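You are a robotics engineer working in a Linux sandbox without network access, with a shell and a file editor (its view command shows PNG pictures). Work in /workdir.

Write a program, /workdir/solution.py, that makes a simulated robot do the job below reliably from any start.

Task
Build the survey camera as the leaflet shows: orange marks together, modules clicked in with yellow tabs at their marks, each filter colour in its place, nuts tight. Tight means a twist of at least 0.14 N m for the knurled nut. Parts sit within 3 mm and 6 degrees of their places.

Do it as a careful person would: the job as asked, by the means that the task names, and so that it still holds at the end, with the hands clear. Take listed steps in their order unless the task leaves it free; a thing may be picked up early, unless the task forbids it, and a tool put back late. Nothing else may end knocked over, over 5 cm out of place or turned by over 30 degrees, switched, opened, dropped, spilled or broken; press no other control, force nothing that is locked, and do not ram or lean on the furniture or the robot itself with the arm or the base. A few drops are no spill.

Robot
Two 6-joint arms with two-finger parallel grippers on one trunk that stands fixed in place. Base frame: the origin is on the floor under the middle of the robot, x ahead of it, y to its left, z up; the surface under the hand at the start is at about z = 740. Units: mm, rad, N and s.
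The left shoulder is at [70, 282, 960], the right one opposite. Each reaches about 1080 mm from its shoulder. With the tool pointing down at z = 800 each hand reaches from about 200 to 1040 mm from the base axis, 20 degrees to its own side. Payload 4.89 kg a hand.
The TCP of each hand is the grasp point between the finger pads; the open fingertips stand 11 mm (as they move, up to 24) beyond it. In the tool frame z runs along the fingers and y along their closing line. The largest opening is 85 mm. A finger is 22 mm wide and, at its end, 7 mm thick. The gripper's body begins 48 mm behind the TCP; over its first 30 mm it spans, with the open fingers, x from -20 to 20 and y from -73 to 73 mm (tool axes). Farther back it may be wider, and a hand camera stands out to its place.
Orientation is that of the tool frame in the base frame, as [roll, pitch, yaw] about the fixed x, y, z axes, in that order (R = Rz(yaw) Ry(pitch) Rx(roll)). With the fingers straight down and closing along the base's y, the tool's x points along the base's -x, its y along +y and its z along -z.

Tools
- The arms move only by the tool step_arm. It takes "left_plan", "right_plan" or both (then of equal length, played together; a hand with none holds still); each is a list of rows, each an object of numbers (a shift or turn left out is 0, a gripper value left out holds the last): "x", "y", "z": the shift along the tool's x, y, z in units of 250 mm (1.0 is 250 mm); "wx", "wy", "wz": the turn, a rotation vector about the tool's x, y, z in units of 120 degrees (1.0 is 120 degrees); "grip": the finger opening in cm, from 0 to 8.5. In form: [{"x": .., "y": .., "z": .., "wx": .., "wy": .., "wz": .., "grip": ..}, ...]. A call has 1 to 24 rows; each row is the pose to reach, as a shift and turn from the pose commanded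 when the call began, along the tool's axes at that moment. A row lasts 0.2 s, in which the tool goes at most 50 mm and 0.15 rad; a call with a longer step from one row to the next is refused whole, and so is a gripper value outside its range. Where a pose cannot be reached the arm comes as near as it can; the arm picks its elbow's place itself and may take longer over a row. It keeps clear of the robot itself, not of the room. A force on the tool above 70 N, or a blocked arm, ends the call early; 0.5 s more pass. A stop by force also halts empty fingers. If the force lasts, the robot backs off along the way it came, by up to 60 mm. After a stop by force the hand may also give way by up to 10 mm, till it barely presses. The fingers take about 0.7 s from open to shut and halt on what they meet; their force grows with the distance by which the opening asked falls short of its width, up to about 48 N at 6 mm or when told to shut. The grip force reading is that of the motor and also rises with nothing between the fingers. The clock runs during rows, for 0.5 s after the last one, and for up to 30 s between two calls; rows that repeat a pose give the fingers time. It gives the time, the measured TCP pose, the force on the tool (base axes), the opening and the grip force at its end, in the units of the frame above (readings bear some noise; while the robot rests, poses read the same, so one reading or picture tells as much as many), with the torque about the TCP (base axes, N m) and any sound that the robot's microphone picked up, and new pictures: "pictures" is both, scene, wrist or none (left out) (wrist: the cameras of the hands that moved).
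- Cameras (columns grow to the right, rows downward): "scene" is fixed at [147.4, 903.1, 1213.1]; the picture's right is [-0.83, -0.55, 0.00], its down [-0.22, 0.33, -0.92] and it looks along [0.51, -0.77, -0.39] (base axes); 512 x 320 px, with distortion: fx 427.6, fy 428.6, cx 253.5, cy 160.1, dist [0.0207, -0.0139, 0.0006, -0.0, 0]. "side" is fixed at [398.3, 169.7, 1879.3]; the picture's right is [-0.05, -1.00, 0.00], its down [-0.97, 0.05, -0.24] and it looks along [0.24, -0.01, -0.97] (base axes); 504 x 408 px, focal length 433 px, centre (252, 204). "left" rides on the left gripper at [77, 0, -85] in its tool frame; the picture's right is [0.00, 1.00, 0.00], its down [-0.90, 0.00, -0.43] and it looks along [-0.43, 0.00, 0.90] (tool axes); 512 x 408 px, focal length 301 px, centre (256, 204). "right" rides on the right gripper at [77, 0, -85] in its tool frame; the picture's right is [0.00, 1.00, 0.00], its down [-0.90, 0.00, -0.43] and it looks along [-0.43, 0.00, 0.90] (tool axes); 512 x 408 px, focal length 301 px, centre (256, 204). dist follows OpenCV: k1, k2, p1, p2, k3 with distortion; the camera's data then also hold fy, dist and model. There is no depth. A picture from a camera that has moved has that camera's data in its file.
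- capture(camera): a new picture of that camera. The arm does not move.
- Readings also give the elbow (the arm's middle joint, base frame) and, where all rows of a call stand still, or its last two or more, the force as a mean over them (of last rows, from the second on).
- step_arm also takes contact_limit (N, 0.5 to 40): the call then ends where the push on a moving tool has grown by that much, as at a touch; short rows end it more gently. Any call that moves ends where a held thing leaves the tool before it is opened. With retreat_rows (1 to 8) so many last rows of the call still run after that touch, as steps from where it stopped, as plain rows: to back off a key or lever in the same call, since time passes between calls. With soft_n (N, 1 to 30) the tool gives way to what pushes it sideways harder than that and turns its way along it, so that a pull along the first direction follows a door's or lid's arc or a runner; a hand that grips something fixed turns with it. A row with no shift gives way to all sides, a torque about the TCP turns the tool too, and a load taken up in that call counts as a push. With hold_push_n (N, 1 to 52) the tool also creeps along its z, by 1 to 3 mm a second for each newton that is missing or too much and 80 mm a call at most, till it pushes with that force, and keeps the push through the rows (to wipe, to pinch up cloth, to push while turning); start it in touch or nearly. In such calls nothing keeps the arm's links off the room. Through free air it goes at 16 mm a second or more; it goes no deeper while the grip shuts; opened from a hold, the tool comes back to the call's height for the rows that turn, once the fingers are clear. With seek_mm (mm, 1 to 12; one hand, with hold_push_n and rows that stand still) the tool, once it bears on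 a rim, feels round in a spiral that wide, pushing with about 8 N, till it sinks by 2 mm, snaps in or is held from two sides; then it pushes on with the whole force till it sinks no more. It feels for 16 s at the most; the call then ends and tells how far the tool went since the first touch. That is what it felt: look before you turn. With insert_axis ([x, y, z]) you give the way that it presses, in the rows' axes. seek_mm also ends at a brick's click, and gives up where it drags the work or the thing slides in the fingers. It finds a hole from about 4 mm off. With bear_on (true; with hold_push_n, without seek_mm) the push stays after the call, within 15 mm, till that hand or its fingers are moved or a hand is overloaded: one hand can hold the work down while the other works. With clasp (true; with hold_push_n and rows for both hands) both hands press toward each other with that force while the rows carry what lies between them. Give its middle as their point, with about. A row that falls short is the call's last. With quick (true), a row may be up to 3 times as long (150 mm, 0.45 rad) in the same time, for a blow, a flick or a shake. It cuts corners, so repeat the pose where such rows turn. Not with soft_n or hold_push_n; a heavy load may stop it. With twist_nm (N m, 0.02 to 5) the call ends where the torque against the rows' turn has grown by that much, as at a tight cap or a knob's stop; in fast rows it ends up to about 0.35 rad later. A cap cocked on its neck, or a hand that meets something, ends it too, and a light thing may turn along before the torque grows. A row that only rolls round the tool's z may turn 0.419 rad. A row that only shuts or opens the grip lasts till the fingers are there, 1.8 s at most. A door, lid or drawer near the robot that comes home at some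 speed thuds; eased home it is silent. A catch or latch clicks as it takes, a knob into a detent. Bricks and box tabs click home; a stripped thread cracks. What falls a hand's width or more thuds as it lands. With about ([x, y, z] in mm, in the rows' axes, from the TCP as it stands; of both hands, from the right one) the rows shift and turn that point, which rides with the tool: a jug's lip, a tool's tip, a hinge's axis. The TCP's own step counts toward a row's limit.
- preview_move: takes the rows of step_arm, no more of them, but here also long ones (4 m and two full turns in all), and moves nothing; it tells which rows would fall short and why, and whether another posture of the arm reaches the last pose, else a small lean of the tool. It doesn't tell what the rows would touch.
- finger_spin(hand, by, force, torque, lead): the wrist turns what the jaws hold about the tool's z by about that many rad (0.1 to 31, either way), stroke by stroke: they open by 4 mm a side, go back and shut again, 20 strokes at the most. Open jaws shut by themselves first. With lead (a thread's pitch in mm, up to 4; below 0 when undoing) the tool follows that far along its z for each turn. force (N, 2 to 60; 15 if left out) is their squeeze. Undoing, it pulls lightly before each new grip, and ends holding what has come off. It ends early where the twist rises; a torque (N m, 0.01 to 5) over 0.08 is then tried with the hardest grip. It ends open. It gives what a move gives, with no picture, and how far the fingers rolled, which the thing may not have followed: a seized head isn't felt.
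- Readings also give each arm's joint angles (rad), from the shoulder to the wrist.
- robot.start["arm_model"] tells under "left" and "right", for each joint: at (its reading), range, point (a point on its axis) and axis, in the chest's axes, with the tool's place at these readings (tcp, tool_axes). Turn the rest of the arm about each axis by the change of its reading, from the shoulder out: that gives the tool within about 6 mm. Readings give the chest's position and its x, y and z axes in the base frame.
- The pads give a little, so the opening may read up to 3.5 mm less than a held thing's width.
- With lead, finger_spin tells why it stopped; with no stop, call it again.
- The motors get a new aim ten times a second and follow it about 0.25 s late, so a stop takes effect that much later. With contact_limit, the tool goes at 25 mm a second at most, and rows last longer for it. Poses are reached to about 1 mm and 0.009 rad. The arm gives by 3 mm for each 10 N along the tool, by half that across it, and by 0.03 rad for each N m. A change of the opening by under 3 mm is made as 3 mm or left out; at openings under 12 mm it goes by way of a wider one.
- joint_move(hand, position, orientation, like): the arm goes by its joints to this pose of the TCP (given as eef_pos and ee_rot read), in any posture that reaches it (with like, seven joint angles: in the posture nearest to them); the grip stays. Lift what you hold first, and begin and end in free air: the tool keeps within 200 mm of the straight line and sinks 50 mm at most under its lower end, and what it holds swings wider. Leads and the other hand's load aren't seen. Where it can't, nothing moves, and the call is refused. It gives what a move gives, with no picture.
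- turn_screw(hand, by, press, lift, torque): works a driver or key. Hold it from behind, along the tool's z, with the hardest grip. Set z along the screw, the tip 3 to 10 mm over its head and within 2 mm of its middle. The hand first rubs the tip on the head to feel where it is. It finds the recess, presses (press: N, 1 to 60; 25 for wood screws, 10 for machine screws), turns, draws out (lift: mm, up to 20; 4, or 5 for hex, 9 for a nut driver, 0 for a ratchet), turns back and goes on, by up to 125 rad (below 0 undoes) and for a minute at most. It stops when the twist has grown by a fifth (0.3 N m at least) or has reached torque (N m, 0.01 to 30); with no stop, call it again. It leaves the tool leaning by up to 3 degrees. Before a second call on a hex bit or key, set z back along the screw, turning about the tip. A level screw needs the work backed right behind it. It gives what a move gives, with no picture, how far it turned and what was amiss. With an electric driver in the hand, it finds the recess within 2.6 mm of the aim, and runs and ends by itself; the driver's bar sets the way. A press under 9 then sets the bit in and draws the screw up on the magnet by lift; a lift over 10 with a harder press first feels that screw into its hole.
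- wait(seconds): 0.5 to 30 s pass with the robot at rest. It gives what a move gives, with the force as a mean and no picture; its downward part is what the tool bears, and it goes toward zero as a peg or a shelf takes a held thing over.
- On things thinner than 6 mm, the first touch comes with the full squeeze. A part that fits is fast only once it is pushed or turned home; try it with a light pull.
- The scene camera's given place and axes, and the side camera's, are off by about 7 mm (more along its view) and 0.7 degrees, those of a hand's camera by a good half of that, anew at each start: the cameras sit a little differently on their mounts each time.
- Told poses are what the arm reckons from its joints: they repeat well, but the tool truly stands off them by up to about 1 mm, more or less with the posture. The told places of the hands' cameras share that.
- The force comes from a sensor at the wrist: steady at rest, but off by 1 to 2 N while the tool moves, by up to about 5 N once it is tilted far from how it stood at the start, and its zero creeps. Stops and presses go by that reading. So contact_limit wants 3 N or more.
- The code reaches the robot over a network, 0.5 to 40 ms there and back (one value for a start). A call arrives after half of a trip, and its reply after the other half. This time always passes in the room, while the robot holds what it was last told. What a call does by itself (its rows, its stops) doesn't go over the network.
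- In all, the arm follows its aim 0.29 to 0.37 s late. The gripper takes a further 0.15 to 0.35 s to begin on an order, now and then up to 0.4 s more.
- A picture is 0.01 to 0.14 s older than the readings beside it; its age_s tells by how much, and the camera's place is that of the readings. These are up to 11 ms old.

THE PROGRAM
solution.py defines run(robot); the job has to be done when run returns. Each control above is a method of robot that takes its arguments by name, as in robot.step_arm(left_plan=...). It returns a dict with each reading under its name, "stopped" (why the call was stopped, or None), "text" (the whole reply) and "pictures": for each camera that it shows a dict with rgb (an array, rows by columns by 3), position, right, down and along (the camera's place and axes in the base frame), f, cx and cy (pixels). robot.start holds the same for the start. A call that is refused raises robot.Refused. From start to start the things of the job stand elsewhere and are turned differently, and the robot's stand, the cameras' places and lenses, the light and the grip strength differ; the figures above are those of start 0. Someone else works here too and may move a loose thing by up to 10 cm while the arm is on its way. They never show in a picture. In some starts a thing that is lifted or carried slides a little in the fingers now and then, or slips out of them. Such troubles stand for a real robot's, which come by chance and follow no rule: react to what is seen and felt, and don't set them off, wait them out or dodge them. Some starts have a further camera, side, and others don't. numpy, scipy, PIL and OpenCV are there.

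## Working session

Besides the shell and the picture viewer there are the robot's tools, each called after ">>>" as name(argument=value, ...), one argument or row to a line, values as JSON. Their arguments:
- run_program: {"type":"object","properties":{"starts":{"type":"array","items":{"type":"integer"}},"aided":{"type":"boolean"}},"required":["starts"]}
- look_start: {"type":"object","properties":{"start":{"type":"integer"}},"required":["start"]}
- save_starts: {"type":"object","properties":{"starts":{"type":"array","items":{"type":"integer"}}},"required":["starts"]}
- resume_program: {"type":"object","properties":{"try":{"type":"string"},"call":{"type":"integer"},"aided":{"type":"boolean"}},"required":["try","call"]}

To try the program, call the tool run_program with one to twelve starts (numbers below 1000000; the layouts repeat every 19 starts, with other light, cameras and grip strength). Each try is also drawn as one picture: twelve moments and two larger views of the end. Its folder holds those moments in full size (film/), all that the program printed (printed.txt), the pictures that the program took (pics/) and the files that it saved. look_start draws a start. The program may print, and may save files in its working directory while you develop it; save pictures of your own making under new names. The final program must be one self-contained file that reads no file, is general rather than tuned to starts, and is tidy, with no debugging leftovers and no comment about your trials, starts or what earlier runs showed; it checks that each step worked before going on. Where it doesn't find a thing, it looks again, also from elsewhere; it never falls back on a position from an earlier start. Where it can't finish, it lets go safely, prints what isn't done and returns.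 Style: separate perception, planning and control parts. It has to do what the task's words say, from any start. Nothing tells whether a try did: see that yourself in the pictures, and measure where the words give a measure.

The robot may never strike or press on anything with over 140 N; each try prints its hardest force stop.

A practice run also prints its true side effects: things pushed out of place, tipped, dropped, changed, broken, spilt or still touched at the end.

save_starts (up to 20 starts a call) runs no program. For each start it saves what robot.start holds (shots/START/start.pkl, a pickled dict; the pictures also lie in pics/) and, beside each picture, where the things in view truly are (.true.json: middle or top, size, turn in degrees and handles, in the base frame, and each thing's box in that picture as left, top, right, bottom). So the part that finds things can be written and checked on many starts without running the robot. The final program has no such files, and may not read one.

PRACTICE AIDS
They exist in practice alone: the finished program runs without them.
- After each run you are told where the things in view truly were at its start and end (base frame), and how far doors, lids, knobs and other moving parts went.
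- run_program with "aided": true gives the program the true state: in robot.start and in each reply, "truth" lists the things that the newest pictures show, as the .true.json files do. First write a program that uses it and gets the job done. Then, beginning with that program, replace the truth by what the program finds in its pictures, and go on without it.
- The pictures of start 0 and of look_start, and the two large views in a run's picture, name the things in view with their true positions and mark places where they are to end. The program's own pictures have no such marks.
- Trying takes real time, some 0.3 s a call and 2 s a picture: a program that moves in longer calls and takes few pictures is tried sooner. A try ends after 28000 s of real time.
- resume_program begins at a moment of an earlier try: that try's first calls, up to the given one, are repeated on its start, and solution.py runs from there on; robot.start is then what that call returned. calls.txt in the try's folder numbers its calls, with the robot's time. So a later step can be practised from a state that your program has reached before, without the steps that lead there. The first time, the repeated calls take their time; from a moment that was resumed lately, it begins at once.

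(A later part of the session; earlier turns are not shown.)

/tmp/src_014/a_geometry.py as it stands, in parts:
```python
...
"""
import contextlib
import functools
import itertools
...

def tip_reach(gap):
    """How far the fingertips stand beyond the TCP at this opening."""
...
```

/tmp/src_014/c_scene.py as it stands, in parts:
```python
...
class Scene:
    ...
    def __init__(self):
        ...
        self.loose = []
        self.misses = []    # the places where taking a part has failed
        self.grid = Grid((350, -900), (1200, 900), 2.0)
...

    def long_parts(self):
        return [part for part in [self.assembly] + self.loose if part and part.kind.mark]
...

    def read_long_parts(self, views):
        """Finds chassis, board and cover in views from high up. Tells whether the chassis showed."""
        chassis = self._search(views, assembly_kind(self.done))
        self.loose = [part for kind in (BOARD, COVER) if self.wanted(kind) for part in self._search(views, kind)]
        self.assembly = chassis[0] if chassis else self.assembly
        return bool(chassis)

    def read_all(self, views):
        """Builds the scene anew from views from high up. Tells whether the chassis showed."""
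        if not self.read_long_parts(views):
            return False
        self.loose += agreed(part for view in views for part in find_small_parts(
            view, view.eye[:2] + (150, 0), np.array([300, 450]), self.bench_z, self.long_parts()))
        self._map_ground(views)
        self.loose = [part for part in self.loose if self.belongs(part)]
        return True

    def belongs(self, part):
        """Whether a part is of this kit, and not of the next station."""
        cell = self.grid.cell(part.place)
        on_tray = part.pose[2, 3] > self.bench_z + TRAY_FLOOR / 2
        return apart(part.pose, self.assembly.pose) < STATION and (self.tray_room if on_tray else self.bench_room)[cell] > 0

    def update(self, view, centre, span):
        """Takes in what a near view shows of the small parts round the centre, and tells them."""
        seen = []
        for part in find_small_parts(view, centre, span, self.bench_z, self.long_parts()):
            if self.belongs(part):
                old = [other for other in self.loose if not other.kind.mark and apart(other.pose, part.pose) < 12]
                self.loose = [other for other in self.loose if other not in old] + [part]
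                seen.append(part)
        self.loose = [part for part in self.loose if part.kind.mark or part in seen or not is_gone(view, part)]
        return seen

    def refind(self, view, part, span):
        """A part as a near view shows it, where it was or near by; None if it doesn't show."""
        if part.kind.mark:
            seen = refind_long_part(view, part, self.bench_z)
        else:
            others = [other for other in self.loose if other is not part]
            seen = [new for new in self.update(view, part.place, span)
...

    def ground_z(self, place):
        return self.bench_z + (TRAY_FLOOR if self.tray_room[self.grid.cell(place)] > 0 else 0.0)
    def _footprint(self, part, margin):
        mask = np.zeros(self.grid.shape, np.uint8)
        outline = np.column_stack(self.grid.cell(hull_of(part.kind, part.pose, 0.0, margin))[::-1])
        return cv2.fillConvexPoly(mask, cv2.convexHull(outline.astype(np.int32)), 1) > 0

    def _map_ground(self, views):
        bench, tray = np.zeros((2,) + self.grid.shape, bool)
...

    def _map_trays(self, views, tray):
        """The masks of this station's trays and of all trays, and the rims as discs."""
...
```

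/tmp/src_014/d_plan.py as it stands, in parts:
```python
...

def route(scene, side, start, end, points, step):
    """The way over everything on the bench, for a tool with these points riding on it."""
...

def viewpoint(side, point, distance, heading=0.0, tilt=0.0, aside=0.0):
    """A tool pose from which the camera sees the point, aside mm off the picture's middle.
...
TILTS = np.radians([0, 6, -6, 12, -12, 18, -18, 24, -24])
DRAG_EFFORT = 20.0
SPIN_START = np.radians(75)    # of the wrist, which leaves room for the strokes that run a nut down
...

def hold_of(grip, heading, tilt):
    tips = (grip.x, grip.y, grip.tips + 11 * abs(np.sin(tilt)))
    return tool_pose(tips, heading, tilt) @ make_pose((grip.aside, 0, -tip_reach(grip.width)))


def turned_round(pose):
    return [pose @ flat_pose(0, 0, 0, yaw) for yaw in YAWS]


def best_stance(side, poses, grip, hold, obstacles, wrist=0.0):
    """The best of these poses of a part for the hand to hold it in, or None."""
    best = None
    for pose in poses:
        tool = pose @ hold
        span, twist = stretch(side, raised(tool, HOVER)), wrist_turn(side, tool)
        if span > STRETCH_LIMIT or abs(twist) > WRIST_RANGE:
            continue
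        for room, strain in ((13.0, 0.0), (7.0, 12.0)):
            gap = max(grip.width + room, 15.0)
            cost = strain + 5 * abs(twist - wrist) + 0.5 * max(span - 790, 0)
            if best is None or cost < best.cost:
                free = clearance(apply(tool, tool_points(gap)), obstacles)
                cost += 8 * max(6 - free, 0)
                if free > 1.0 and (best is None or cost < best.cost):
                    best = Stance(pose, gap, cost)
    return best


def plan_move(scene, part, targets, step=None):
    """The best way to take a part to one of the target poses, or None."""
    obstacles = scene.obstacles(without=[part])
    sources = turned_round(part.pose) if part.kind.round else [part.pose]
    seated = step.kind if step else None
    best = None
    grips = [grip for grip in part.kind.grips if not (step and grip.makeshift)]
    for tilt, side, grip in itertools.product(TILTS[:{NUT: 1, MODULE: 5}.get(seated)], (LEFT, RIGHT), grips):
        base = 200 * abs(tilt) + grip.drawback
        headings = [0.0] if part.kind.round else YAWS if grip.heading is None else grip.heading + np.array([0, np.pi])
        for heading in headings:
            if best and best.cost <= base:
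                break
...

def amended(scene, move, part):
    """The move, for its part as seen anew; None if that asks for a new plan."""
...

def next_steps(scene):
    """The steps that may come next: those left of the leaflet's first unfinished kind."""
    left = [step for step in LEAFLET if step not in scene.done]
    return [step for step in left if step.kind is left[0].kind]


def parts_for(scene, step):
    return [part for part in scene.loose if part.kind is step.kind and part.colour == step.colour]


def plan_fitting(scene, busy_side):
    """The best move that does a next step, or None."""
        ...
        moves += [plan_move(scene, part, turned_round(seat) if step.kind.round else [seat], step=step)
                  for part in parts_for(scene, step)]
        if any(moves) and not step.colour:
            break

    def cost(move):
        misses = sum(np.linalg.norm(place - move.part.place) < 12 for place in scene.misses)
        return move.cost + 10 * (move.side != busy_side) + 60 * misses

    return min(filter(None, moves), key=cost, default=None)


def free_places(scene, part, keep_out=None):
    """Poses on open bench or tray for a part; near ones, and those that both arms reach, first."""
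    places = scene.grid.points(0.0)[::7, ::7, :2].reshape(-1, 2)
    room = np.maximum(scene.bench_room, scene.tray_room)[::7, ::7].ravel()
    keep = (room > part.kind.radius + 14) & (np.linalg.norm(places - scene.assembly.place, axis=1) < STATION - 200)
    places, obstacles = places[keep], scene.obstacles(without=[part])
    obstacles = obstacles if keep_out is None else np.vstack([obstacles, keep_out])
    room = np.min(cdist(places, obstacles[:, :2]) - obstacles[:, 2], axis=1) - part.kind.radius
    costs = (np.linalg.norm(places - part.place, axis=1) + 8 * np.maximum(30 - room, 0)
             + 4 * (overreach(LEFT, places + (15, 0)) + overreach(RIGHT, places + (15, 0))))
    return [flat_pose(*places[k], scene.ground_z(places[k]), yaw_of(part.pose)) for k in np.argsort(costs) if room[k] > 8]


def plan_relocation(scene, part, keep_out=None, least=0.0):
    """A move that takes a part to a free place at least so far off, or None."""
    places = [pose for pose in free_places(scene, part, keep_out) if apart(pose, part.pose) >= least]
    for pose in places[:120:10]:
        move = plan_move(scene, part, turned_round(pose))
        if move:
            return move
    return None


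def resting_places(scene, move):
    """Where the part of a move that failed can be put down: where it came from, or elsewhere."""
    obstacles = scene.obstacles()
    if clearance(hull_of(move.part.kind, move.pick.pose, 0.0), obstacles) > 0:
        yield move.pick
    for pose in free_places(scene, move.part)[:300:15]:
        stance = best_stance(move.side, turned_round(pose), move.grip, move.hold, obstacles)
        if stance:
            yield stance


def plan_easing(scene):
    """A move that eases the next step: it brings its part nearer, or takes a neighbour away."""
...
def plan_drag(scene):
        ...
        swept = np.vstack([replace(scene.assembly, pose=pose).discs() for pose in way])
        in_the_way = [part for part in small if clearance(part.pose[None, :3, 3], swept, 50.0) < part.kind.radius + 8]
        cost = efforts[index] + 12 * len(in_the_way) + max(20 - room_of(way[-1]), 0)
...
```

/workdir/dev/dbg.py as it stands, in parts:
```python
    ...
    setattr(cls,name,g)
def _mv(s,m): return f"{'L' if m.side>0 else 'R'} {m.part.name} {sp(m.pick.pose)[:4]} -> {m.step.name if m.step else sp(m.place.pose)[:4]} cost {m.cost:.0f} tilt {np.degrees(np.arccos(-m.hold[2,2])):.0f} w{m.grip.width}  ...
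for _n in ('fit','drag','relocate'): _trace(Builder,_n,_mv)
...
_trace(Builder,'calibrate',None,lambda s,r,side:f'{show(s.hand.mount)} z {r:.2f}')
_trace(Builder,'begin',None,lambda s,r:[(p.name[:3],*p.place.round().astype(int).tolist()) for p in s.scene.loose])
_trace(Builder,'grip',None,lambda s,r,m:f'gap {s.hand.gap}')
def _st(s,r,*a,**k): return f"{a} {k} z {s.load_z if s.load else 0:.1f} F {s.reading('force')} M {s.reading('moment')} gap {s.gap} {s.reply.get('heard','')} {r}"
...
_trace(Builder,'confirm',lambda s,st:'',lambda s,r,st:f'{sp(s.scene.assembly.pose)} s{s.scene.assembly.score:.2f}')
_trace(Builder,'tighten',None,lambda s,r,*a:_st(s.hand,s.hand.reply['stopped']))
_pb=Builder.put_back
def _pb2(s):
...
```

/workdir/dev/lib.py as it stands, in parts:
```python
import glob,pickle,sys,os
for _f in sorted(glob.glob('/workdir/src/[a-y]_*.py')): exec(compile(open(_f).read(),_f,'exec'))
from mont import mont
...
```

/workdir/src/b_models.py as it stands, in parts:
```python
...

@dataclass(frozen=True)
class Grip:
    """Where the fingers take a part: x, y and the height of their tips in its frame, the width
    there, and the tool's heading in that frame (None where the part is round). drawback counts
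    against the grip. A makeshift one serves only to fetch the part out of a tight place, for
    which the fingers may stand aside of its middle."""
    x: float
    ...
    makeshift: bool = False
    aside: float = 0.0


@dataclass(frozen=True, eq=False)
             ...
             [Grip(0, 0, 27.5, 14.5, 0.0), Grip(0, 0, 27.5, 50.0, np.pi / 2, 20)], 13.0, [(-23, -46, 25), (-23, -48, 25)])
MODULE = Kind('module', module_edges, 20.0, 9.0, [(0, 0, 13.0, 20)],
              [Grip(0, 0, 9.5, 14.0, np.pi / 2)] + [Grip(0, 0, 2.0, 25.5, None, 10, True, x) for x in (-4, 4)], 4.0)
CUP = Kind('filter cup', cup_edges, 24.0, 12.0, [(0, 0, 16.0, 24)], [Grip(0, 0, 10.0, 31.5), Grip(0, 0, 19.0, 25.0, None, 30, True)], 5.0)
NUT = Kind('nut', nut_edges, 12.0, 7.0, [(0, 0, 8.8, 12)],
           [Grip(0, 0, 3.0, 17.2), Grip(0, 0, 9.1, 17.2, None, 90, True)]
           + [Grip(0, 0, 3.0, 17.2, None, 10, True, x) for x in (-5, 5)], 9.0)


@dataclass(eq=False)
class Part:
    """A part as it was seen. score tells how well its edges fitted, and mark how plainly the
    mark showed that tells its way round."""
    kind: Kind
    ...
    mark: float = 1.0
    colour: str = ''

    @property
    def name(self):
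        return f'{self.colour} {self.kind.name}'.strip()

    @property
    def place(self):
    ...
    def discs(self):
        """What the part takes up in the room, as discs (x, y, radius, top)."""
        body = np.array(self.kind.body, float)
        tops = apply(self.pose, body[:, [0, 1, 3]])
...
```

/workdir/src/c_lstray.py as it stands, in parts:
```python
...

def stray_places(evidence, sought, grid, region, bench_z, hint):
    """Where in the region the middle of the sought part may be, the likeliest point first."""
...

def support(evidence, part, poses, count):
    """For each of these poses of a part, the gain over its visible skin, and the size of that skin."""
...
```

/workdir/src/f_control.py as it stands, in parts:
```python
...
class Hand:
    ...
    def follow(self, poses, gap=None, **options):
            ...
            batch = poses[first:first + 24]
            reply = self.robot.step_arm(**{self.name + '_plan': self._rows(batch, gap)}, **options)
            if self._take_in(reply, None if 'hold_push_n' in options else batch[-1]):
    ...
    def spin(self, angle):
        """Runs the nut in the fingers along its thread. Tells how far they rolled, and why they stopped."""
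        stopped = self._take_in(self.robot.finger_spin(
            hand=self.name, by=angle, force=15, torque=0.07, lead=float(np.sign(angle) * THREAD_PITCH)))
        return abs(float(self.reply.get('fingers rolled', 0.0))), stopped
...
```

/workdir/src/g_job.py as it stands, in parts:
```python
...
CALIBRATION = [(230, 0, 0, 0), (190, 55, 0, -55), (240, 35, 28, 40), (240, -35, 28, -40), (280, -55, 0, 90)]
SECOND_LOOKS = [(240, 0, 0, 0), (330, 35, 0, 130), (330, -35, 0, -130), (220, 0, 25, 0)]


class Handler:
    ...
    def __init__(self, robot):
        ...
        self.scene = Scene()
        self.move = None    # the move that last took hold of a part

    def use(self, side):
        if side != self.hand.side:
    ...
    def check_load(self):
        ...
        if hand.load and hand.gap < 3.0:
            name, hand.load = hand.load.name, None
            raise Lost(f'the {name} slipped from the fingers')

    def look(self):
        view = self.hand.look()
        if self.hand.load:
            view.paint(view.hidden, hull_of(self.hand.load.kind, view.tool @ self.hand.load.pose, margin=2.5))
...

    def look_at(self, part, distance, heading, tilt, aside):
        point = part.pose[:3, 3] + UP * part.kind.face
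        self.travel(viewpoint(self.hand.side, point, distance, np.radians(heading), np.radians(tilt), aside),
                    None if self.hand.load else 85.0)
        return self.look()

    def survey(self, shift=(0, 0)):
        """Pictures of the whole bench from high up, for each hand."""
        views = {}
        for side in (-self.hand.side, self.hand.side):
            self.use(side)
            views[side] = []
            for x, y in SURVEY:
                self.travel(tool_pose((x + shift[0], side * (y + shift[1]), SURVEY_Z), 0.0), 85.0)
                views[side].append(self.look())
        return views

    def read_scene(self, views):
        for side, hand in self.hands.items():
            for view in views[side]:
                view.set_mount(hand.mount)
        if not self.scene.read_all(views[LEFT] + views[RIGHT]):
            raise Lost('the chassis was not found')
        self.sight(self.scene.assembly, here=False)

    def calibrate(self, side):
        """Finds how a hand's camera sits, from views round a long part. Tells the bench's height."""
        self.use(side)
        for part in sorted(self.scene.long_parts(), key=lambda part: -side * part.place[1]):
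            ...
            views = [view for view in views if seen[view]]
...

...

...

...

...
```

```bash
cd /workdir; python3 - <<'E'
def sub(s,a,b,n=1):
    assert s.count(a)>=1,a
    return s.replace(a,b) if n==0 else s.replace(a,b,n)
def between(s,a,b,new):
    i=s.index(a);j=s.index(b,i) if b else len(s);return s[:i]+new+s[j:]

p='src/a_geometry.py';s=open(p).read()
s=sub(s,"import contextlib\n","import collections\nimport contextlib\n")
s=sub(s,'''def tip_reach(gap):''','''def slant_of(tool):
    """The angle by which the fingers point otherwise than straight down."""
    return np.pi - lean_of(tool)


def tip_reach(gap):''')
open(p,'w').write(s)

p='src/b_models.py';s=open(p).read()
s=sub(s,'''    which the fingers may stand aside of its middle."""''','''    which the fingers may stand aside of its middle. One whose tips go beyond its point is for
    a fallen part, and takes it from any side."""''')
s=sub(s,"    aside: float = 0.0\n","    aside: float = 0.0\n    beyond: float = 0.0\n")
s=between(s,"MODULE = Kind(","\n\n@dataclass(eq=False)",'''MODULE = Kind('module', module_edges, 20.0, 9.0, [(0, 0, 13.0, 20)],
              [Grip(0, 0, 9.5, 14.0, np.pi / 2), Grip(0, 0, 4.0, 25.5, None, 30, True, beyond=4.0)]
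              + [Grip(0, 0, 2.0, 25.5, None, 10, True, x) for x in (-4, 4)], 4.0)
CUP = Kind('filter cup', cup_edges, 24.0, 12.0, [(0, 0, 16.0, 24)],
           [Grip(0, 0, 10.0, 31.5), Grip(0, 0, 19.0, 25.0, None, 30, True),
            Grip(0, 0, 11.0, 31.5, None, 30, True, beyond=5.0)], 5.0)
NUT = Kind('nut', nut_edges, 12.0, 7.0, [(0, 0, 8.8, 12)],
           [Grip(0, 0, 3.0, 17.2), Grip(0, 0, 9.1, 17.2, None, 90, True), Grip(0, 0, 7.0, 17.2, None, 30, True, beyond=3.0)]
           + [Grip(0, 0, 3.0, 17.2, None, 10, True, x) for x in (-5, 5)], 9.0)
''')
s=sub(s,'''mark showed that tells its way round."""''','''mark showed that tells its way round. A stray one lies where, or as, it can't be fitted from."""''')
s=sub(s,"""    colour: str = ''

    @property
    def name(self):
        return f'{self.colour} {self.kind.name}'.strip()
""","""    colour: str = ''
    stray: bool = False

    @property
    def name(self):
        return f'{self.colour} {self.kind.name}'.strip()
""")
s=between(s,'''        body = np.array(self.kind.body, float)''',"\n\n@dataclass(frozen=True)\nclass Step",'''        if self.stray:
            points = apply(self.pose, self.skin[0][:600])
            return np.c_[points[:, :2], np.full(len(points), 2.0), points[:, 2]]
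        body = np.array(self.kind.body, float)
        tops = apply(self.pose, body[:, [0, 1, 3]])
        return np.c_[tops[:, :2], body[:, 2], tops[:, 2]]

    def overlaps(self, other):
        """Whether the two parts take up the same ground."""
        mine, theirs = self.discs(), other.discs()
        return bool(np.any(cdist(mine[:, :2], theirs[:, :2]) < mine[:, 2:3] + theirs[:, 2] - 4))
''')
open(p,'w').write(s)

p='src/c_lstray.py';s=open(p).read()
s=between(s,"def stray_places(","def support(",'''def stray_places(evidence, sought, grid, region, bench_z, bias):
    """Where in the region the middle of the sought part may be, the likeliest point first."""
    paint = np.bincount(sought.skin[2][sought.skin[1][:, 2] > 0]).argmax()
    heights = bench_z + np.arange(6, 60, 7)
    maps = np.zeros((len(heights),) + grid.shape, np.float32)
    for z, image in zip(heights, maps):
        points = grid.points(z)[region]
        gains, seen = map(np.array, zip(*(item.at(points, paint) for item in evidence)))
        image[region] = np.sum(np.maximum(gains, -0.2) * seen, axis=0) / (np.sum(seen, axis=0) + 0.7)
        image[:] = cv2.GaussianBlur(image, (0, 0), 0.35 * sought.kind.radius / grid.step)
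    peaks = peaks_of(np.float32(maps.max(axis=0) + bias) * region, sought.kind.radius / grid.step, 0.05)
    return [np.r_[grid.place(cell), heights[maps[:, cell[0], cell[1]].argmax()]] for cell in peaks]


''')
open(p,'w').write(s)

p='src/c_scene.py';s=open(p).read()
s=between(s,"        self.misses = []","    def long_parts",'''        self.misses = []    # the places where handling a part has failed
        self.lost_at = None
        self.grid = Grid((350, -900), (1200, 900), 2.0)
        self.bench = self.tray = self.ground = np.zeros(self.grid.shape, bool)
        self.bench_room = self.tray_room = np.zeros(self.grid.shape, np.float32)
        self.fixtures = np.empty((0, 4))

    @property
    def steps_left(self):
        return [step for step in LEAFLET if step not in self.done]

    def wanted(self):
        """How many parts of each kind and colour are needed besides the known ones."""
        return (collections.Counter((step.kind, step.colour) for step in self.steps_left)
                - collections.Counter((part.kind, part.colour) for part in self.loose))

    def missing(self):
        """One each of the parts that are needed but not known, the large ones first."""
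        return sorted((Part(kind, np.eye(4), mark=0.0, colour=colour, stray=True) for kind, colour in self.wanted()),
                      key=lambda part: -part.kind.radius)

    def misses_at(self, place):
        return sum(np.linalg.norm(miss - place) < 12 for miss in self.misses)

    def doubtful(self):
        """The parts that have failed so often that they may not lie as they seem to."""
        return [part for part in self.loose if not part.stray and self.misses_at(part.place) >= 2]

''')
s=between(s,"    def read_long_parts","    def belongs",'''    def read_long_parts(self, views):
        """Finds chassis, board and cover in views from high up. A chassis that doesn't show is
        taken to be covered."""
        self.assembly = next(iter(self._search(views, assembly_kind(self.done))), self.assembly)
        parts = [part for step in self.steps_left if step.kind.mark for part in self._search(views, step.kind)]
        self.loose = [part for part in parts if not (self.assembly and part.overlaps(self.assembly))]

    def read_all(self, views):
        """Builds the scene anew from views from high up. Doubtful parts are left to be hunted for."""
        self.read_long_parts(views)
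        small = agreed(part for view in views for part in find_small_parts(
            view, view.eye[:2] + (150, 0), np.array([300, 450]), self.bench_z, self.long_parts()))
        self._map_ground(views, self.loose + small)
        parts, self.loose = self.loose + small, []
        for part in parts:
            if self.belongs(part) and self.wanted()[part.kind, part.colour]:
                self.loose.append(part)
        for part in self.doubtful():
            self.lose(part, part.place)
            self.misses = [miss for miss in self.misses if np.linalg.norm(miss - part.place) >= 12]

    def evidence(self, views):
        """What the views show besides everything that is known."""
        chassis = self.assembly.pose
        known = [Part(step.kind, step.seat(chassis), colour=step.colour) for step in self.done]
        known += [Part(CHASSIS, chassis)] + self.loose
        pixels = np.moveaxis(np.indices(views[0].hidden.shape)[::-1], 0, -1)
        return [Evidence(view, known, ~self.ground[self.grid.cell(view.ground(pixels, self.bench_z))]) for view in views]

    def stray_places(self, views, sought):
        """Where views from high up hint at a missing part. Places near where a part was lost
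        come earlier, and those that were tried in vain come later."""
        def near(place, reach):
            return np.exp(-np.sum((places - place) ** 2, axis=2) / reach ** 2)

        places = self.grid.points(0.0)[..., :2]
        region = ndimage.binary_dilation(self.ground, iterations=5) & (near(self.assembly.place, STATION) > 1 / np.e)
        bias = (0 if self.lost_at is None else 0.3 * near(self.lost_at, 80)) - sum(0.06 * near(miss, 25) for miss in self.misses)
        return stray_places(self.evidence(views), sought, self.grid, region, self.bench_z, bias)

    def add_stray(self, part, views):
        self.loose.append(part)
        self._map_ground(views, self.loose)

''')
s=sub(s,'''        cell = self.grid.cell(part.place)
''','''        if part.overlaps(self.assembly):
            return False
        cell = self.grid.cell(part.place)
''')
s=sub(s,'''"""Whether a part is of this kit, and not of the next station."""''','''"""Whether a part stands free on this station's bench or trays."""''')
s=sub(s,'''    def ground_z(''','''    def lose(self, part, place):
        self.forget(part)
        self.lost_at = place

    def ground_z(''')
s=between(s,"    def _map_ground","    def _map_trays",'''    def _map_ground(self, views, parts):
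        """Maps bench, trays and leaflet. Ground that is hidden now stays as it was seen before."""
        bench, tray = np.zeros((2,) + self.grid.shape, bool)
        for view in views:
            (low, low_seen), (high, high_seen) = (self.grid.pixels(view, self.bench_z + z) for z in (0, TRAY_RIM))
            bench |= low_seen & (view.sample(low, view.bench) > 0.5)
            tray |= low_seen & high_seen & (view.sample(low, view.tray) * view.sample(high, view.tray) > 0.5)
        bench, tray = bench | (self.bench & ~tray), tray | (self.tray & ~bench)
        for part in [self.assembly] + parts:
            if part.stray:
                bench |= self._footprint(part, 5.0) & ~tray
            elif part.pose[2, 3] < self.bench_z + TRAY_FLOOR / 2:
                bench |= self._footprint(part, 5.0)
                tray &= ~self._footprint(part, 3.0)
        self.bench, self.tray = bench, tray
        own, any_tray, rims = self._map_trays(views, tray)
        level = ndimage.binary_closing(bench | any_tray, iterations=6)
        self.ground = ndimage.binary_fill_holes(ndimage.binary_closing(level, iterations=12)) & (own | ~any_tray)
        self.bench_room, self.tray_room = (ndimage.distance_transform_edt(mask) * self.grid.step
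                                           for mask in (level & ~any_tray, own))
        self.fixtures = np.vstack(rims + [self._backdrop(level)])

''')
s=sub(s,'''hull_of(part.kind, part.pose, 0.0, margin))[::-1])''','''hull_of(part.kind, part.pose, margin=margin))[::-1])''')
open(p,'w').write(s)

p='src/d_plan.py';s=open(p).read()
s=between(s,"def route(","def viewpoint(",'''def drawn_back(scene, side, tool, points):
    """The tool's pose, taken toward the arm till it is in reach and the points on it clear the leaflet."""
    for _ in range(30):
        if stretch(side, tool) < STRETCH_LIMIT and clearance(apply(tool, points), scene.fixtures) > 8:
            break
        tool = shifted(tool, np.r_[-4 * direction(azimuth(side, tool)), 0])
    return tool


def route(scene, side, start, end, points, step):
    """The way over everything on the bench, for a tool with these points riding on it."""
    def over(tool):
        return raised(tool, max(0.0, level - apply(tool, points)[:, 2].min()))

    level = max([scene.bench_z + HOVER - 2] + [part.discs()[:, 3].max() + 10 for part in scene.loose if part.stray])
    across = [drawn_back(scene, side, over(tool), points) for tool in sweep(side, over(start), over(end), 0.9 * step)[:-1]]
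    corners = [start, over(start), *across, over(end), end]
    return [pose for a, b in zip(corners, corners[1:]) for pose in straight(a, b, step)] + [end]


def hovering(tool):
    """Where the tool comes from to reach a pose: from as nearly above as the fingers' faces allow."""
    way = UP - tool[2, 1] * tool[:3, 1]
    return shifted(tool, HOVER * way / np.linalg.norm(way))


''')
s=sub(s,"DRAG_EFFORT =","""ANY_TILTS = np.radians([sign * tilt for tilt in (*range(10, 91, 10), *range(120, 161, 10)) for sign in (1, -1)])
SLANT_LIMIT = np.radians(45)
DRAG_EFFORT =""")
s=between(s,"def hold_of(","def amended(",'''def hold_of(grip, heading, tilt):
    point = (grip.x, grip.y, grip.tips + (0 if grip.beyond else 11 * abs(np.sin(tilt))))
    return tool_pose(point, heading, tilt) @ make_pose((grip.aside, 0, grip.beyond - tip_reach(grip.width)))


def holds_for(part, step):
    """The ways to hold a part, as (grip, hold), with the least that each can cost, in that order."""
    holds = []
    for grip in part.kind.grips:
        if (step and grip.makeshift) or (grip.beyond and not part.stray):
            continue
        tilts = ANY_TILTS if grip.beyond else TILTS[:{NUT: 1, MODULE: 5}.get(step and step.kind)]
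        headings = [0.0] if part.kind.round else YAWS if grip.heading is None else grip.heading + np.array([0, np.pi])
        holds += [(grip.drawback + 200 * max(abs(tilt) - lean_of(part.pose), 0), grip, hold_of(grip, heading, tilt))
                  for tilt in tilts for heading in headings]
    return sorted(holds, key=lambda item: item[0])


def turned_round(pose):
    return [pose @ flat_pose(0, 0, 0, yaw) for yaw in YAWS]


def landing(kind, grip, hold):
    """The pose, from its upright one, in which a part is let go: leaning as far as the tool can't,
    with neither the part nor the fingers in the ground."""
    lean = max(slant_of(hold) - SLANT_LIMIT, 0) * np.sign(hold[2, 0])
    pose = make_pose(rotation=turn(-hold[:3, 1] * lean))
    points = np.vstack([hull_of(kind, pose), apply(pose @ hold, tool_points(grip.width))])
    return raised(pose, -points[:, 2].min())


def best_stance(side, poses, grip, hold, obstacles, wrist=0.0):
    """The best of these poses of a part for the hand to hold it in, or None."""
    best = None
    for pose in poses:
        tool = pose @ hold
        if slant_of(tool) > SLANT_LIMIT + 0.01 or (tool @ CAMERA_ON_TOOL)[2, 3] < tool[2, 3] + 25:
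            continue
        span, twist = stretch(side, hovering(tool)), wrist_turn(side, tool)
        if span > STRETCH_LIMIT or abs(twist) > WRIST_RANGE:
            continue
        for room, strain in ((13.0, 0.0), (7.0, 12.0)):
            gap = max(grip.width + room, 15.0)
            cost = strain + 100 * slant_of(tool) + 5 * abs(twist - wrist) + 0.5 * max(span - 790, 0)
            if best is None or cost < best.cost:
                free = clearance(apply(tool, tool_points(gap)), obstacles)
                cost += 8 * max(6 - free, 0)
                if free > 1.0 and (best is None or cost < best.cost):
                    best = Stance(pose, gap, cost)
    return best


def plan_move(scene, part, targets, step=None):
    """The best way to take a part to one of the target poses, or None. Where taking it has
    failed before, chance has a say, so that the next try differs."""
    obstacles = scene.obstacles(without=[part])
    floor = [(*part.place, 150, scene.ground_z(part.place))] if part.stray else np.empty((0, 4))
    sources = turned_round(part.pose) if part.kind.round else [part.pose]
    chance, doubt = np.random.default_rng(len(scene.misses)), min(scene.misses_at(part.place), 3)
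    wrists = doubt * chance.uniform(-0.7, 0.7), SPIN_START if step and step.kind is NUT else 0.0
    best = None
    for (least, grip, hold), side in itertools.product(holds_for(part, step), (LEFT, RIGHT)):
        if best and best.cost <= least:
            break
        pick = best_stance(side, sources, grip, hold, np.vstack([obstacles, floor]), wrists[0])
        if pick is None:
            continue
        let_go = landing(part.kind, grip, hold) if grip.beyond else np.eye(4)
        place = best_stance(side, [target @ let_go for target in targets], grip, hold, obstacles, wrists[1])
        if place:
            cost = grip.drawback + pick.cost + place.cost + 200 * lean_of(let_go) + 20 * doubt * chance.random()
            if best is None or cost < best.cost:
                best = Move(side, part, grip, hold, pick, place, cost, step)
    return best


''')
s=between(s,"def next_steps(","def plan_fitting(",'''def next_steps(scene):
    """The steps that may come next: those left of the leaflet's first unfinished kind."""
    return [step for step in scene.steps_left if step.kind is scene.steps_left[0].kind]


def parts_for(scene, step):
    return [part for part in scene.loose if part.kind is step.kind and part.colour == step.colour]


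''')
s=sub(s,"                  for part in parts_for(scene, step)]\n        if any","                  for part in parts_for(scene, step) if not part.stray]\n        if any")
s=between(s,"    def cost(move):","def plan_easing(",'''    def cost(move):
        return move.cost + 10 * (move.side != busy_side) + 60 * scene.misses_at(move.part.place)

    return min(filter(None, moves), key=cost, default=None)


def free_places(scene, part, keep_out=(), least=0.0):
    """Some places on open bench or tray, at least so far from the part, each as the poses in which
    it fits there. Near and roomy places, and those that both arms reach, come first."""
    grid, body = scene.grid, np.array(part.kind.body)
    free = np.uint8(np.maximum(scene.bench_room, scene.tray_room) > 6)
    for x, y, radius, _ in (*scene.obstacles(without=[part]), *keep_out):
        cv2.circle(free, tuple(int(n) for n in grid.cell((x, y))[::-1]), round(radius / grid.step), 0, -1)
    room = ndimage.distance_transform_edt(free) * grid.step
    places = grid.points(0.0)[::7, ::7, :2][room[::7, ::7] > 20]
    distances = np.linalg.norm(places - part.place, axis=1)
    rooms = np.array([np.min(room[grid.cell(places[:, None] + apply(pose, body[:, :3])[:, :2])] - body[:, 2], axis=1)
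                      for pose in turned_round(np.eye(4))]).T
    costs = (distances + 8 * np.maximum(30 - rooms.max(axis=1), 0)
             + 4 * (overreach(LEFT, places + (15, 0)) + overreach(RIGHT, places + (15, 0))))
    fitting = rooms > np.clip(rooms.max(axis=1, keepdims=True) - 8, 8, 25)
    usable = fitting.any(axis=1) & (distances >= least) & (np.linalg.norm(places - scene.assembly.place, axis=1) < STATION - 200)
    order = [k for k in np.argsort(costs) if usable[k]]
    return [[flat_pose(*places[k], scene.ground_z(places[k]), yaw) for yaw in YAWS[fitting[k]]]
            for k in order[:240:len(order) // 60 + 1][::5]]


def plan_relocation(scene, part, keep_out=(), least=0.0):
    """A move that takes a part to a free place at least so far off, or None."""
    return next(filter(None, (plan_move(scene, part, poses) for poses in free_places(scene, part, keep_out, least))), None)


def resting_places(scene, move):
    """Where the part of a move that failed can be put down: where it came from, or elsewhere."""
    obstacles = scene.obstacles()
    if not move.part.stray and clearance(hull_of(move.part.kind, move.pick.pose, 0.0), obstacles) > 0:
        yield move.pick
    let_go = landing(move.part.kind, move.grip, move.hold) if move.grip.beyond else np.eye(4)
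    for poses in free_places(scene, move.part):
        stance = best_stance(move.side, [pose @ let_go for pose in poses], move.grip, move.hold, obstacles)
        if stance:
            yield stance


def plan_rescue(scene):
    """A move that stands a stray part on a free place, if it is needed next or is in the way."""
    strays = [part for part in scene.loose if part.stray
              and (part.kind is next_steps(scene)[0].kind or part.kind.mark or part.overlaps(scene.assembly))]
    return next(filter(None, (plan_relocation(scene, part, least=30.0) for part in strays)), None)


''')
s=sub(s,"    left = [step for step in LEAFLET if step not in scene.done]\n    seats","    left = scene.steps_left\n    seats")
s=sub(s,"< part.kind.radius + 8]","< part.kind.radius + 14]")
open(p,'w').write(s)
E
grep -n "wanted(" src/*.py
```

```text
src/c_scene.py:44:    def wanted(self):
src/c_scene.py:51:        return sorted((Part(kind, np.eye(4), mark=0.0, colour=colour, stray=True) for kind, colour in self.wanted()),
src/c_scene.py:91:            if self.belongs(part) and self.wanted()[part.kind, part.colour]:
```

```bash
cd /workdir; cat > dev/ed.py <<'E'
def sub(s,a,b,n=1):
    assert s.count(a)>=1,a
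    return s.replace(a,b) if n==0 else s.replace(a,b,n)
def between(s,a,b,new):
    i=s.index(a);j=s.index(b,i) if b else len(s);return s[:i]+new+s[j:]
class F:
    def __init__(s,p): s.p='/workdir/src/'+p+'.py';s.s=open(s.p).read()
    def sub(s,a,b,n=1): s.s=sub(s.s,a,b,n);return s
    def between(s,a,b,new): s.s=between(s.s,a,b,new);return s
    def save(s): open(s.p,'w').write(s.s)
E
cd dev; python3 - <<'E'
from ed import *
f=F('d_plan')
f.sub("""    order = [k for k in np.argsort(costs) if usable[k]]
""","""    order = [k for k in np.argsort(costs) if usable[k]][:150]
""").sub("order[:240:len(order) // 60 + 1][::5]]","order[::len(order) // 12 + 1]]")
f.sub("""    lean = max(slant_of(hold) - SLANT_LIMIT, 0) * np.sign(hold[2, 0])
    pose = make_pose(rotation=turn(-hold[:3, 1] * lean))
""","""    if not grip.beyond:
        return np.eye(4)
    pose = make_pose(rotation=turn(-hold[:3, 1] * np.sign(hold[2, 0]) * max(slant_of(hold) - slant_limit(hold), 0)))
""")
f.sub("""def landing(kind""",'''def slant_limit(tool):
    """How far the tool may slant; less where that lowers the camera."""
    return np.radians(45 if tool[2, 0] >= 0 else 34)


def landing(kind''')
f.sub("SLANT_LIMIT = np.radians(45)\n","")
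f.sub("if slant_of(tool) > SLANT_LIMIT + 0.01 or (tool @ CAMERA_ON_TOOL)[2, 3] < tool[2, 3] + 25:","if slant_of(tool) > slant_limit(tool) + 0.01:")
f.sub("landing(part.kind, grip, hold) if grip.beyond else np.eye(4)","landing(part.kind, grip, hold)")
f.sub("landing(move.part.kind, move.grip, move.hold) if move.grip.beyond else np.eye(4)","landing(move.part.kind, move.grip, move.hold)")
f.save()

f=F('f_control')
f.sub('''    def look(self):
        return View(self.robot.capture(camera=self.name)['pictures'][self.name], self.gap, self.mount)
''','''    def _call(self, control, **arguments):
        try:
            return getattr(self.robot, control)(**arguments)
        except self.robot.Refused as refusal:
            self.aim = self.pose
            raise Setback(f'{control} was refused: {refusal}') from refusal

    def look(self):
        return View(self._call('capture', camera=self.name)['pictures'][self.name], self.gap, self.mount)
''')
f.sub("self.robot.step_arm(**{","self._call('step_arm', **{")
f.sub("""self.robot.finger_spin(
            hand=self.name""","""self._call(
            'finger_spin', hand=self.name""")
f.save()

f=F('g_job')
f.sub("(220, 0, 25, 0)]\n","(220, 0, 25, 0)]\nALL_ROUND = [(0, 8, 0), (110, 8, 0), (-110, 8, 0), (0, -22, 0)]\n")
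f.sub("        self.move = None    # the move that last took hold of a part\n","        self.move = None    # the move that last took hold of a part\n        self.calibrated = False\n")
f.sub('''            name, hand.load = hand.load.name, None
''','''            name, hand.load = hand.load.name, None
            self.scene.lost_at = hand.pose[:2, 3]
''')
f.between("    def look_at(","    def calibrate(",'''    def look_at(self, part, distance, heading, tilt, aside):
        side, point = self.hand.side, apply(part.pose, UP * part.kind.face)
        tool = viewpoint(side, point, distance, np.radians(heading), np.radians(tilt), aside)
        self.travel(drawn_back(self.scene, side, tool, tool_points(85)), None if self.hand.load else 85.0)
        return self.look()

    def survey(self, shift):
        """Pictures of the whole bench from high up, for each hand."""
        views = {}
        for side in (-self.hand.side, self.hand.side):
            self.use(side)
            views[side] = []
            for x, y in SURVEY:
                self.travel(tool_pose((x + shift[0], side * (y + shift[1]), SURVEY_Z), 0.0), 85.0)
                views[side].append(self.look())
        return views

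    def take_stock(self, attempt=0):
        """Surveys the bench, from other places at each attempt, and hunts for what is missing."""
        scene, by_side = self.scene, self.survey(45 * min(attempt, 1) * direction(2.4 * attempt))
        views = by_side[LEFT] + by_side[RIGHT]
        if not self.calibrated:
            scene.read_long_parts(views)
            if scene.assembly is None:
                raise Lost('the chassis was not found')
            scene.bench_z = float(np.mean([self.calibrate(side) for side in (self.hand.side, -self.hand.side)]))
            self.calibrated = True
            for side, hand in self.hands.items():
                for view in by_side[side]:
                    view.set_mount(hand.mount)
        scene.read_all(views)
        for sought in scene.missing():
            self.hunt(sought, views)
        if not any(part.stray for part in scene.long_parts()):
            self.sight(scene.assembly, here=False)

    def hunt(self, sought, views):
        """Looks from all round at the places where the survey's views hint at a missing part."""
        for point in self.scene.stray_places(views, sought)[:3]:
            self.use(LEFT if point[1] > 0 else RIGHT)
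            guess = replace(sought, pose=make_pose(point - UP * sought.kind.face))
            near = [self.look_at(guess, 190 + sought.kind.radius, *stand) for stand in ALL_ROUND]
            part = find_stray(self.scene.evidence(near), sought, point)
            if part:
                return self.scene.add_stray(part, views)
            self.scene.misses.append(point[:2])
        return None

''')
f.sub("raise Setback(f'the {self.hand.name} camera could not be calibrated')","raise Lost(f'the {self.hand.name} camera could not be calibrated')")
f.sub("""        self.scene.forget(part)
        raise Lost(f'the {part.name} is not where it was')""","""        self.scene.lose(part, part.place)
        raise Lost(f'the {part.name} is not where it was')""")
f.between("    def grip(","    def release(",'''    def check_from_above(self, move):
        """Looks at the part from over it. Gives the move as amended."""
        self.travel(hovering(move.pick.pose @ move.hold), move.pick.gap)
        part = self.sight(move.part)
        move = amended(self.scene, move, part)
        if move is None or (part.kind is MODULE and move.step and part.mark < PLAIN_TAB):
            raise Setback(f'the {part.name} lies otherwise than planned')
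        return move

    def grip(self, move):
        """Closes the fingers on a part. Gives the move as amended."""
        self.use(move.side)
        move = move if move.part.stray else self.check_from_above(move)
        hand, part, tool = self.hand, move.part, move.pick.pose @ move.hold
        failure = Lost if part.stray else Setback
        self.travel(hovering(tool), move.pick.gap)
        hand.align(hovering(tool), 0.6)
        self.scene.misses.append(part.place)
        way = tool[:3, 3] - hovering(tool)[:3, 3]
        if not hand.glide(shifted(hand.aim, way), 5.0, contact_limit=6.0):
            hand.align(tool, 0.8)
        elif not part.stray or np.linalg.norm(tool[:3, 3] - hand.pose[:3, 3]) > 6:
            hand.glide(shifted(hand.aim, -way / 2), 15.0)
            raise failure(f'the fingers met something on their way down to the {part.name}')
        miss = apply(inverse(hand.pose) @ tool, (0, 0, 24.0)) - (0, 0, 24.0)
        hand.set_gap(0.0)
        if not max(move.grip.width - 4.0, 1.0) < hand.gap < move.grip.width + 2.5:
            hand.set_gap(move.pick.gap)
            hand.glide(shifted(hand.aim, -way / 2), 15.0)
            raise failure(f'the fingers did not close on the {part.name}')
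        self.scene.misses.pop()
        hand.load = replace(part, pose=shifted(inverse(move.hold), miss * (1, 0, 1)))
        self.move = move
        return move

    def take(self, move):
        move = self.grip(move)
        self.scene.forget(move.part)
        self.hand.rise()
        self.check_load()
        return move

''')
f.sub('''        self.set_down(self.take(move).place)
''','''        self.set_down(self.take(move).place)
        if move.part.stray:
            self.take_stock()
''')
f.between("    def begin(","    def advance(","")
f.sub('''        move = plan_drag(scene) if not scene.done else None
''','''        move = plan_rescue(scene) or (None if scene.done else plan_drag(scene))
''')
f.between("    def put_back(",None,'''    def put_back(self):
        """Gets the hand up and empty."""
        hand = self.hand
        if hand.pose[2, 3] < self.scene.bench_z + 100:
            hand.rise()
        self.check_load()
        if hand.load:
            for stance in itertools.islice(resting_places(self.scene, self.move), 4):
                with contextlib.suppress(Blocked):
                    self.set_down(stance)
                    return self.scene.misses.append(stance.pose[:2, 3])
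            raise Setback(f'the {hand.load.name} could not be put down')
        return None

    def recover(self, setback, attempt):
        held = self.hand.load
        self.put_back()
        if isinstance(setback, Lost) or self.scene.doubtful() or (held and held.stray) or attempt % 4 == 3:
            self.take_stock(attempt)
        elif held:
            self.sight(self.scene.assembly, here=False)

    def build(self):
        """Works till the leaflet is through, or till a step has failed too often."""
        setback, setbacks, turns = Lost(), 0, 0
        while self.scene.steps_left and turns < PATIENCE:
            done = len(self.scene.done)
            try:
                self.recover(setback, setbacks) if setback else self.advance()
                setback = None
            except Setback as new:
                print(new)
                setback, setbacks = new, setbacks + 1
            setbacks, turns = (0, 0) if len(self.scene.done) > done else (setbacks, turns + 1)
        self.park()
''')
f.sub("PATIENCE = 12 ","PATIENCE = 24 ")
f.save()
E
cat ../src/g_job.py | sed -n '/def release/,/def drag/p'; cat tp.py mkscenes.py
```

```text
    def release(self, gap):
        self.hand.set_gap(gap)
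        self.hand.load = None
        self.hand.rise()

    def set_down(self, stance):
        """Stands the part in the fingers on the bench or a tray."""
        hand, part = self.hand, self.hand.load
        tool = stance.pose @ inverse(part.pose)
        self.travel(raised(tool, HOVER))
        if not hand.sink(tool[2, 3] + 6, 5.0, 6.0):
            hand.sink(tool[2, 3] - 6, 2.0, 4.0)
        self.check_load()
        if hand.load_z > stance.pose[2, 3] + 8:
            raise Blocked(f'the place for the {part.name} is not free')
        self.release(stance.gap)
        self.scene.loose.append(replace(part, pose=stance.pose))

    def relocate(self, move):
        self.set_down(self.take(move).place)
        if move.part.stray:
            self.take_stock()

    def drag(self, move):
from t5 import *
K={k.name:k for k in (CHASSIS,BOARD,COVER,MODULE,CUP,NUT)}
D=pickle.load(open('/workdir/dev/scenes.pkl','rb'));ims=[]
for s in map(int,sys.argv[1:]):
    d=D[s];sc=Scene();sc.bench_z=740.5;sc.bench_room,sc.tray_room,sc.fixtures=d['bench_room'],d['tray_room'],d['fixtures']
    P=[Part(K[n],p,colour=c) for n,p,c in d['parts']];sc.assembly,sc.loose=P[0],P[1:];side=1;print('== start',s,sp(sc.assembly.pose),awkwardness(sc,sc.assembly.pose));ims.append(scene_pic(sc)[60:,150:750])
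    for it in range(40):
        if len(sc.done)==len(LEAFLET): break
        t0=time.time();m=(plan_drag(sc) if not sc.done else None) or plan_fitting(sc,side) or plan_easing(sc)
        if not m:
            print('STUCK',[x.name for x in next_steps(sc)])
            for p in parts_for(sc,next_steps(sc)[0]):
                for side in (1,-1):
                    for fl in (0,np.pi):
                        g=p.kind.grips[0];h=hold_of(g,(g.heading or 0)+fl,0);o=sc.obstacles([p])
                        print('   ',sp(p.pose),side,[(round(stretch(side,raised(t,62))),round(np.degrees(wrist_turn(side,t))),round(clearance(apply(t,tool_points(21.)),o),1)) for t in (p.pose@h,next_steps(sc)[0].seat(sc.assembly.pose)@h)])
            break
        side=m.side;tl=np.degrees(np.arccos(-m.hold[2,2]))
        if not m.step or m.cost>45 or tl>1: print('  %.1fs'%(time.time()-t0),side,m.part.name,m.part.place.round(),'->',m.step.name if m.step else sp(m.place.pose),'cost %.0f=%.0f+%.0f tilt %.0f gaps'%(m.cost,m.pick.cost,m.place.cost,tl),m.pick.gap,m.place.gap)
        if m.step:
            if not sc.done: ims.append(scene_pic(sc)[60:,150:750])
            sc.loose.remove(m.part);sc.done.append(m.step);sc.assembly=replace(sc.assembly,kind=assembly_kind(sc.done))
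        else: sc.swap(m.part,replace(m.part,pose=m.place.pose))
mont(ims,'/workdir/v/a.png',4,.75)
from t2 import *
out={}
for s in range(20,26):
    S,tags,T=data(f'11_{s}');V=[View(S[i][1],85,MM[s][S[i][0]]) for i,t in tags if t=='survey'];sc=Scene();sc.bench_z=740.5;sc.read_all(V)
    out[s]=dict(bench_room=sc.bench_room,tray_room=sc.tray_room,fixtures=sc.fixtures,parts=[(p.kind.name,p.pose,p.colour) for p in [sc.assembly]+sc.loose])
pickle.dump(out,open('/workdir/dev/scenes.pkl','wb'))
```

```bash
cd /workdir/dev; python3 - <<'E'
s=open('dbg.py').read()
s=s[:s.index('_pb=Builder.put_back')]
s=s.replace("_trace(Builder,'begin',None,lambda s,r:[(p.name[:3],*p.place.round().astype(int).tolist()) for p in s.scene.loose])\n",
"""_trace(Builder,'take_stock',lambda s,*a:a,lambda s,r,*a:[(p.name[:3]+'*'*p.stray,*p.place.round().astype(int).tolist()) for p in s.scene.loose])
_hunt=Builder.hunt
def _hunt2(s,sought,views):
    sc=s.scene;n=s.hand.robot.n;k=len(sc.loose)
    st=dict(bench_z=sc.bench_z,done=[LEAFLET.index(x) for x in sc.done],A=sc.assembly.pose,loose=[(p.kind.name,p.pose,p.colour,p.stray) for p in sc.loose],misses=list(sc.misses),lost_at=sc.lost_at,bench=np.packbits(sc.bench),tray=np.packbits(sc.tray),sought=(sought.kind.name,sought.colour),mounts={h.name:h.mount for h in s.hands.values()},told=[v.told for v in views])
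    try: _hunt(s,sought,views)
    finally:
        st['end']=s.hand.robot.n;_pickle.dump(st,open(f'hunt{n}.pkl','wb'))
    f=sc.loose[-1] if len(sc.loose)>k else None
    _log(f'#{n}-{s.hand.robot.n} hunt {sought.name} ->',f and f'{sp(f.pose)} s{f.score:.2f}')
Builder.hunt=_hunt2
""")
s=s.replace("_trace(Builder,'tighten',None,lambda s,r,*a:_st(s.hand,s.hand.reply['stopped']))\n","_trace(Hand,'wrench',None,_st)\n")
s=s.replace("w{m.grip.width} gaps","w{m.grip.width} slants {np.degrees(slant_of(m.pick.pose@m.hold)):.0f} {np.degrees(slant_of(m.place.pose@m.hold)):.0f} gaps")
open('dbg.py','w').write(s)
E
cat > drop.py <<'E'

# ---- development: deliberate drops ----
DROPS=[0,1,3,6,7,10,12,13,14,15];LAST=16
class Dropper(Builder):
    def __init__(s,robot):
        super().__init__(robot);s.todo=list(DROPS);s.rng=np.random.default_rng(int(abs(robot.start['left_eef_pos'][0]*robot.start['right_eef_pos'][1])*7)+int(robot.start['pictures']['left']['rgb'].sum())%1000)
    def take(s,move):
        move=super().take(move);k=len(s.scene.done);sc=s.scene;h=s.hand;R=s.rng
        if not move.step or k not in s.todo: return move
        s.todo.remove(k);small=not move.part.kind.mark
        for _ in range(200):
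            u=R.random();a,b=move.pick.pose[:2,3],move.place.pose[:2,3]
            if u<.3: what='seat';xy=b+R.normal(0,8,2)
            elif u<.6: what='assembly';xy=apply(sc.assembly.pose,(R.uniform(-90,90),R.uniform(-60,60),0))[:2]
            elif u<.8: what='way';xy=a+R.random()*(b-a)
            else:
                what='rim';rims=sc.fixtures[sc.fixtures[:,2]==4.3];xy=rims[R.integers(len(rims)),:2]+R.normal(0,5,2)
            tilt=R.choice([0,0,-.7]) if small and what in('way','rim') else 0
            tool=(move.pick if what!='seat' else move.place).pose@move.hold
            tool=make_pose((*xy,sc.bench_z+HOVER+(tool[2,3]-move.pick.pose[2,3] if what!='seat' else tool[2,3]-sc.bench_z-R.uniform(0,25))),tool[:3,:3]@turn((0,tilt,0)))
            G=ndimage.distance_transform_edt(sc.ground)[sc.grid.cell(xy)]*2
            if G>55 and stretch(h.side,tool)<795 and abs(wrist_turn(h.side,tool))<2.7 and np.linalg.norm(xy-b)<330: break
        s.travel(tool);_log(f'#{h.robot.n} DROP {move.part.name} {what} {xy.round()} tilt {tilt}')
        h.set_gap(h.gap+14);h.rise(25);h.set_gap(0);s.check_load()
    def advance(s):
        if len(s.scene.done)>=LAST: raise KeyError('enough')
        super().advance()
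def run(robot):
    b=Dropper(_Rec(robot))
    try: b.build()
    except KeyError: pass
    except Exception: print(_tb.format_exc()[-700:])
    _print('DONE',len(b.scene.done),b.faults,b.hand.reply['clock'])
print=lambda *a:_log('!!',*a) or ('Error' in str(a[0]) and _print(*a))
E
cat > t10.py <<'E'
from s1 import *
# offline: scene + hunt + rescue plan on recorded pictures
def go(r,survey,close,first=None):
    S=shots(r);M=mounts(r);V=lambda ks:[View(S[k][1],S[k][2],M[S[k][0]]) for k in ks]
    sv=V(survey);sc=Scene();A,done=last_assembly(r,survey[0]);sc.done=done
    if A is not None: sc.assembly=Part(assembly_kind(done),A);sc.bench_z=A[2,3]
    t=time.time();sc.read_all(sv);print(r,len(sc.loose),[p.name for p in sc.missing()],round(time.time()-t,1))
    for sought in sc.missing():
        P=sc.stray_places(sv,sought);print([p.round().tolist() for p in P[:3]])
        f=find_stray(sc.evidence(V(close)),sought,P[0]);print(f and (sp(f.pose),f.score))
        if f:
            sc.add_stray(f,sv)
            for pose in [f.pose]+([] if f.kind.mark else [make_pose(f.pose[:3,3]+(0,0,z),turn((a,0,0))) for a,z in((1.57,f.kind.radius),(3.14,f.kind.height))]):
                f.pose=pose;t=time.time();m=plan_relocation(sc,f,least=30)
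                print(' plan',round(time.time()-t,1),m and (m.side,m.grip,round(m.cost),sp(m.place.pose),np.degrees([slant_of(m.pick.pose@m.hold),slant_of(m.place.pose@m.hold)]).round()))
go('13_27',[119,121,123,125,128,130,132,134],[121,130,136,128])
go('14_36',[76,78,80,82,85,87,89,91],[67,69,71,73])
go('14_33',[632,634,636,638,641,643,645,647],[621,623,625,629])
go('13_26',[3,5,7,9,12,14,16,18],[12,14,16,18])
E
python3 t10.py
```

```text
13_27 17 ['board'] 11.3
[[856.0, 18.0, 754.0]]
(array([847.02,  17.12, 773.71, 150.56,  30.82]), 0.772635814889336)
 plan 0.3 None
14_36 16 ['board', 'module'] 11.6
[[770.0, -22.0, 746.0]]
(array([783.44, -27.85, 748.66,  -0.78,   0.  ]), 0.7364485981308411)
 plan 0.3 (1, Grip(x=0, y=0, tips=7.0, width=8.0, heading=0.0, drawback=0.0, makeshift=False, aside=0.0, beyond=0.0), 21, array([868.  , 108.  , 748.15,   0.  ,   0.  ]), array([0., 0.]))
[[828.0, -164.0, 746.0], [588.0, 42.0, 760.0], [662.0, 144.0, 746.0]]
None
14_33 0 ['nut'] 2.3
[[784.0, -72.0, 746.0], [730.0, 226.0, 746.0], [730.0, -136.0, 746.0]]
(array([784.66, -73.86, 740.47,  52.1 ,   0.89]), 0.8055555555555556)
 plan 2.5 (1, Grip(x=0, y=0, tips=3.0, width=17.2, heading=None, drawback=10, makeshift=True, aside=-5, beyond=0.0), 35, array([770. ,  94. , 740.1, -15. ,   0. ]), array([1., 0.]))
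 plan 0.7 (-1, Grip(x=0, y=0, tips=7.0, width=17.2, heading=None, drawback=30, makeshift=True, aside=0.0, beyond=3.0), 266, array([770.  ,  94.  , 743.24, 135.  ,  15.  ]), array([30., 45.]))
 plan 8.9 None
13_26 17 ['blue filter cup'] 15.5
[[590.0, -202.0, 746.0], [874.0, 244.0, 760.0], [892.0, 308.0, 753.0]]
(array([ 580.55, -205.67,  740.  ,  170.63,    1.34]), 0.8857142857142857)
 plan 0.1 (1, Grip(x=0, y=0, tips=10.0, width=31.5, heading=None, drawback=0.0, makeshift=False, aside=0.0, beyond=0.0), 3, array([ 686., -200.,  748.,  -30.,    0.]), array([1., 0.]))
 plan 0.2 (-1, Grip(x=0, y=0, tips=11.0, width=31.5, heading=None, drawback=30, makeshift=True, aside=0.0, beyond=5.0), 222, array([ 686.  , -200.  ,  752.14,   15.  ,   15.  ]), array([30., 45.]))
 plan 0.2 (-1, Grip(x=0, y=0, tips=11.0, width=31.5, heading=None, drawback=30, makeshift=True, aside=0.0, beyond=5.0), 541, array([ 686.  , -200.  ,  769.67, -165.  ,  105.  ]), array([30., 45.]))
```

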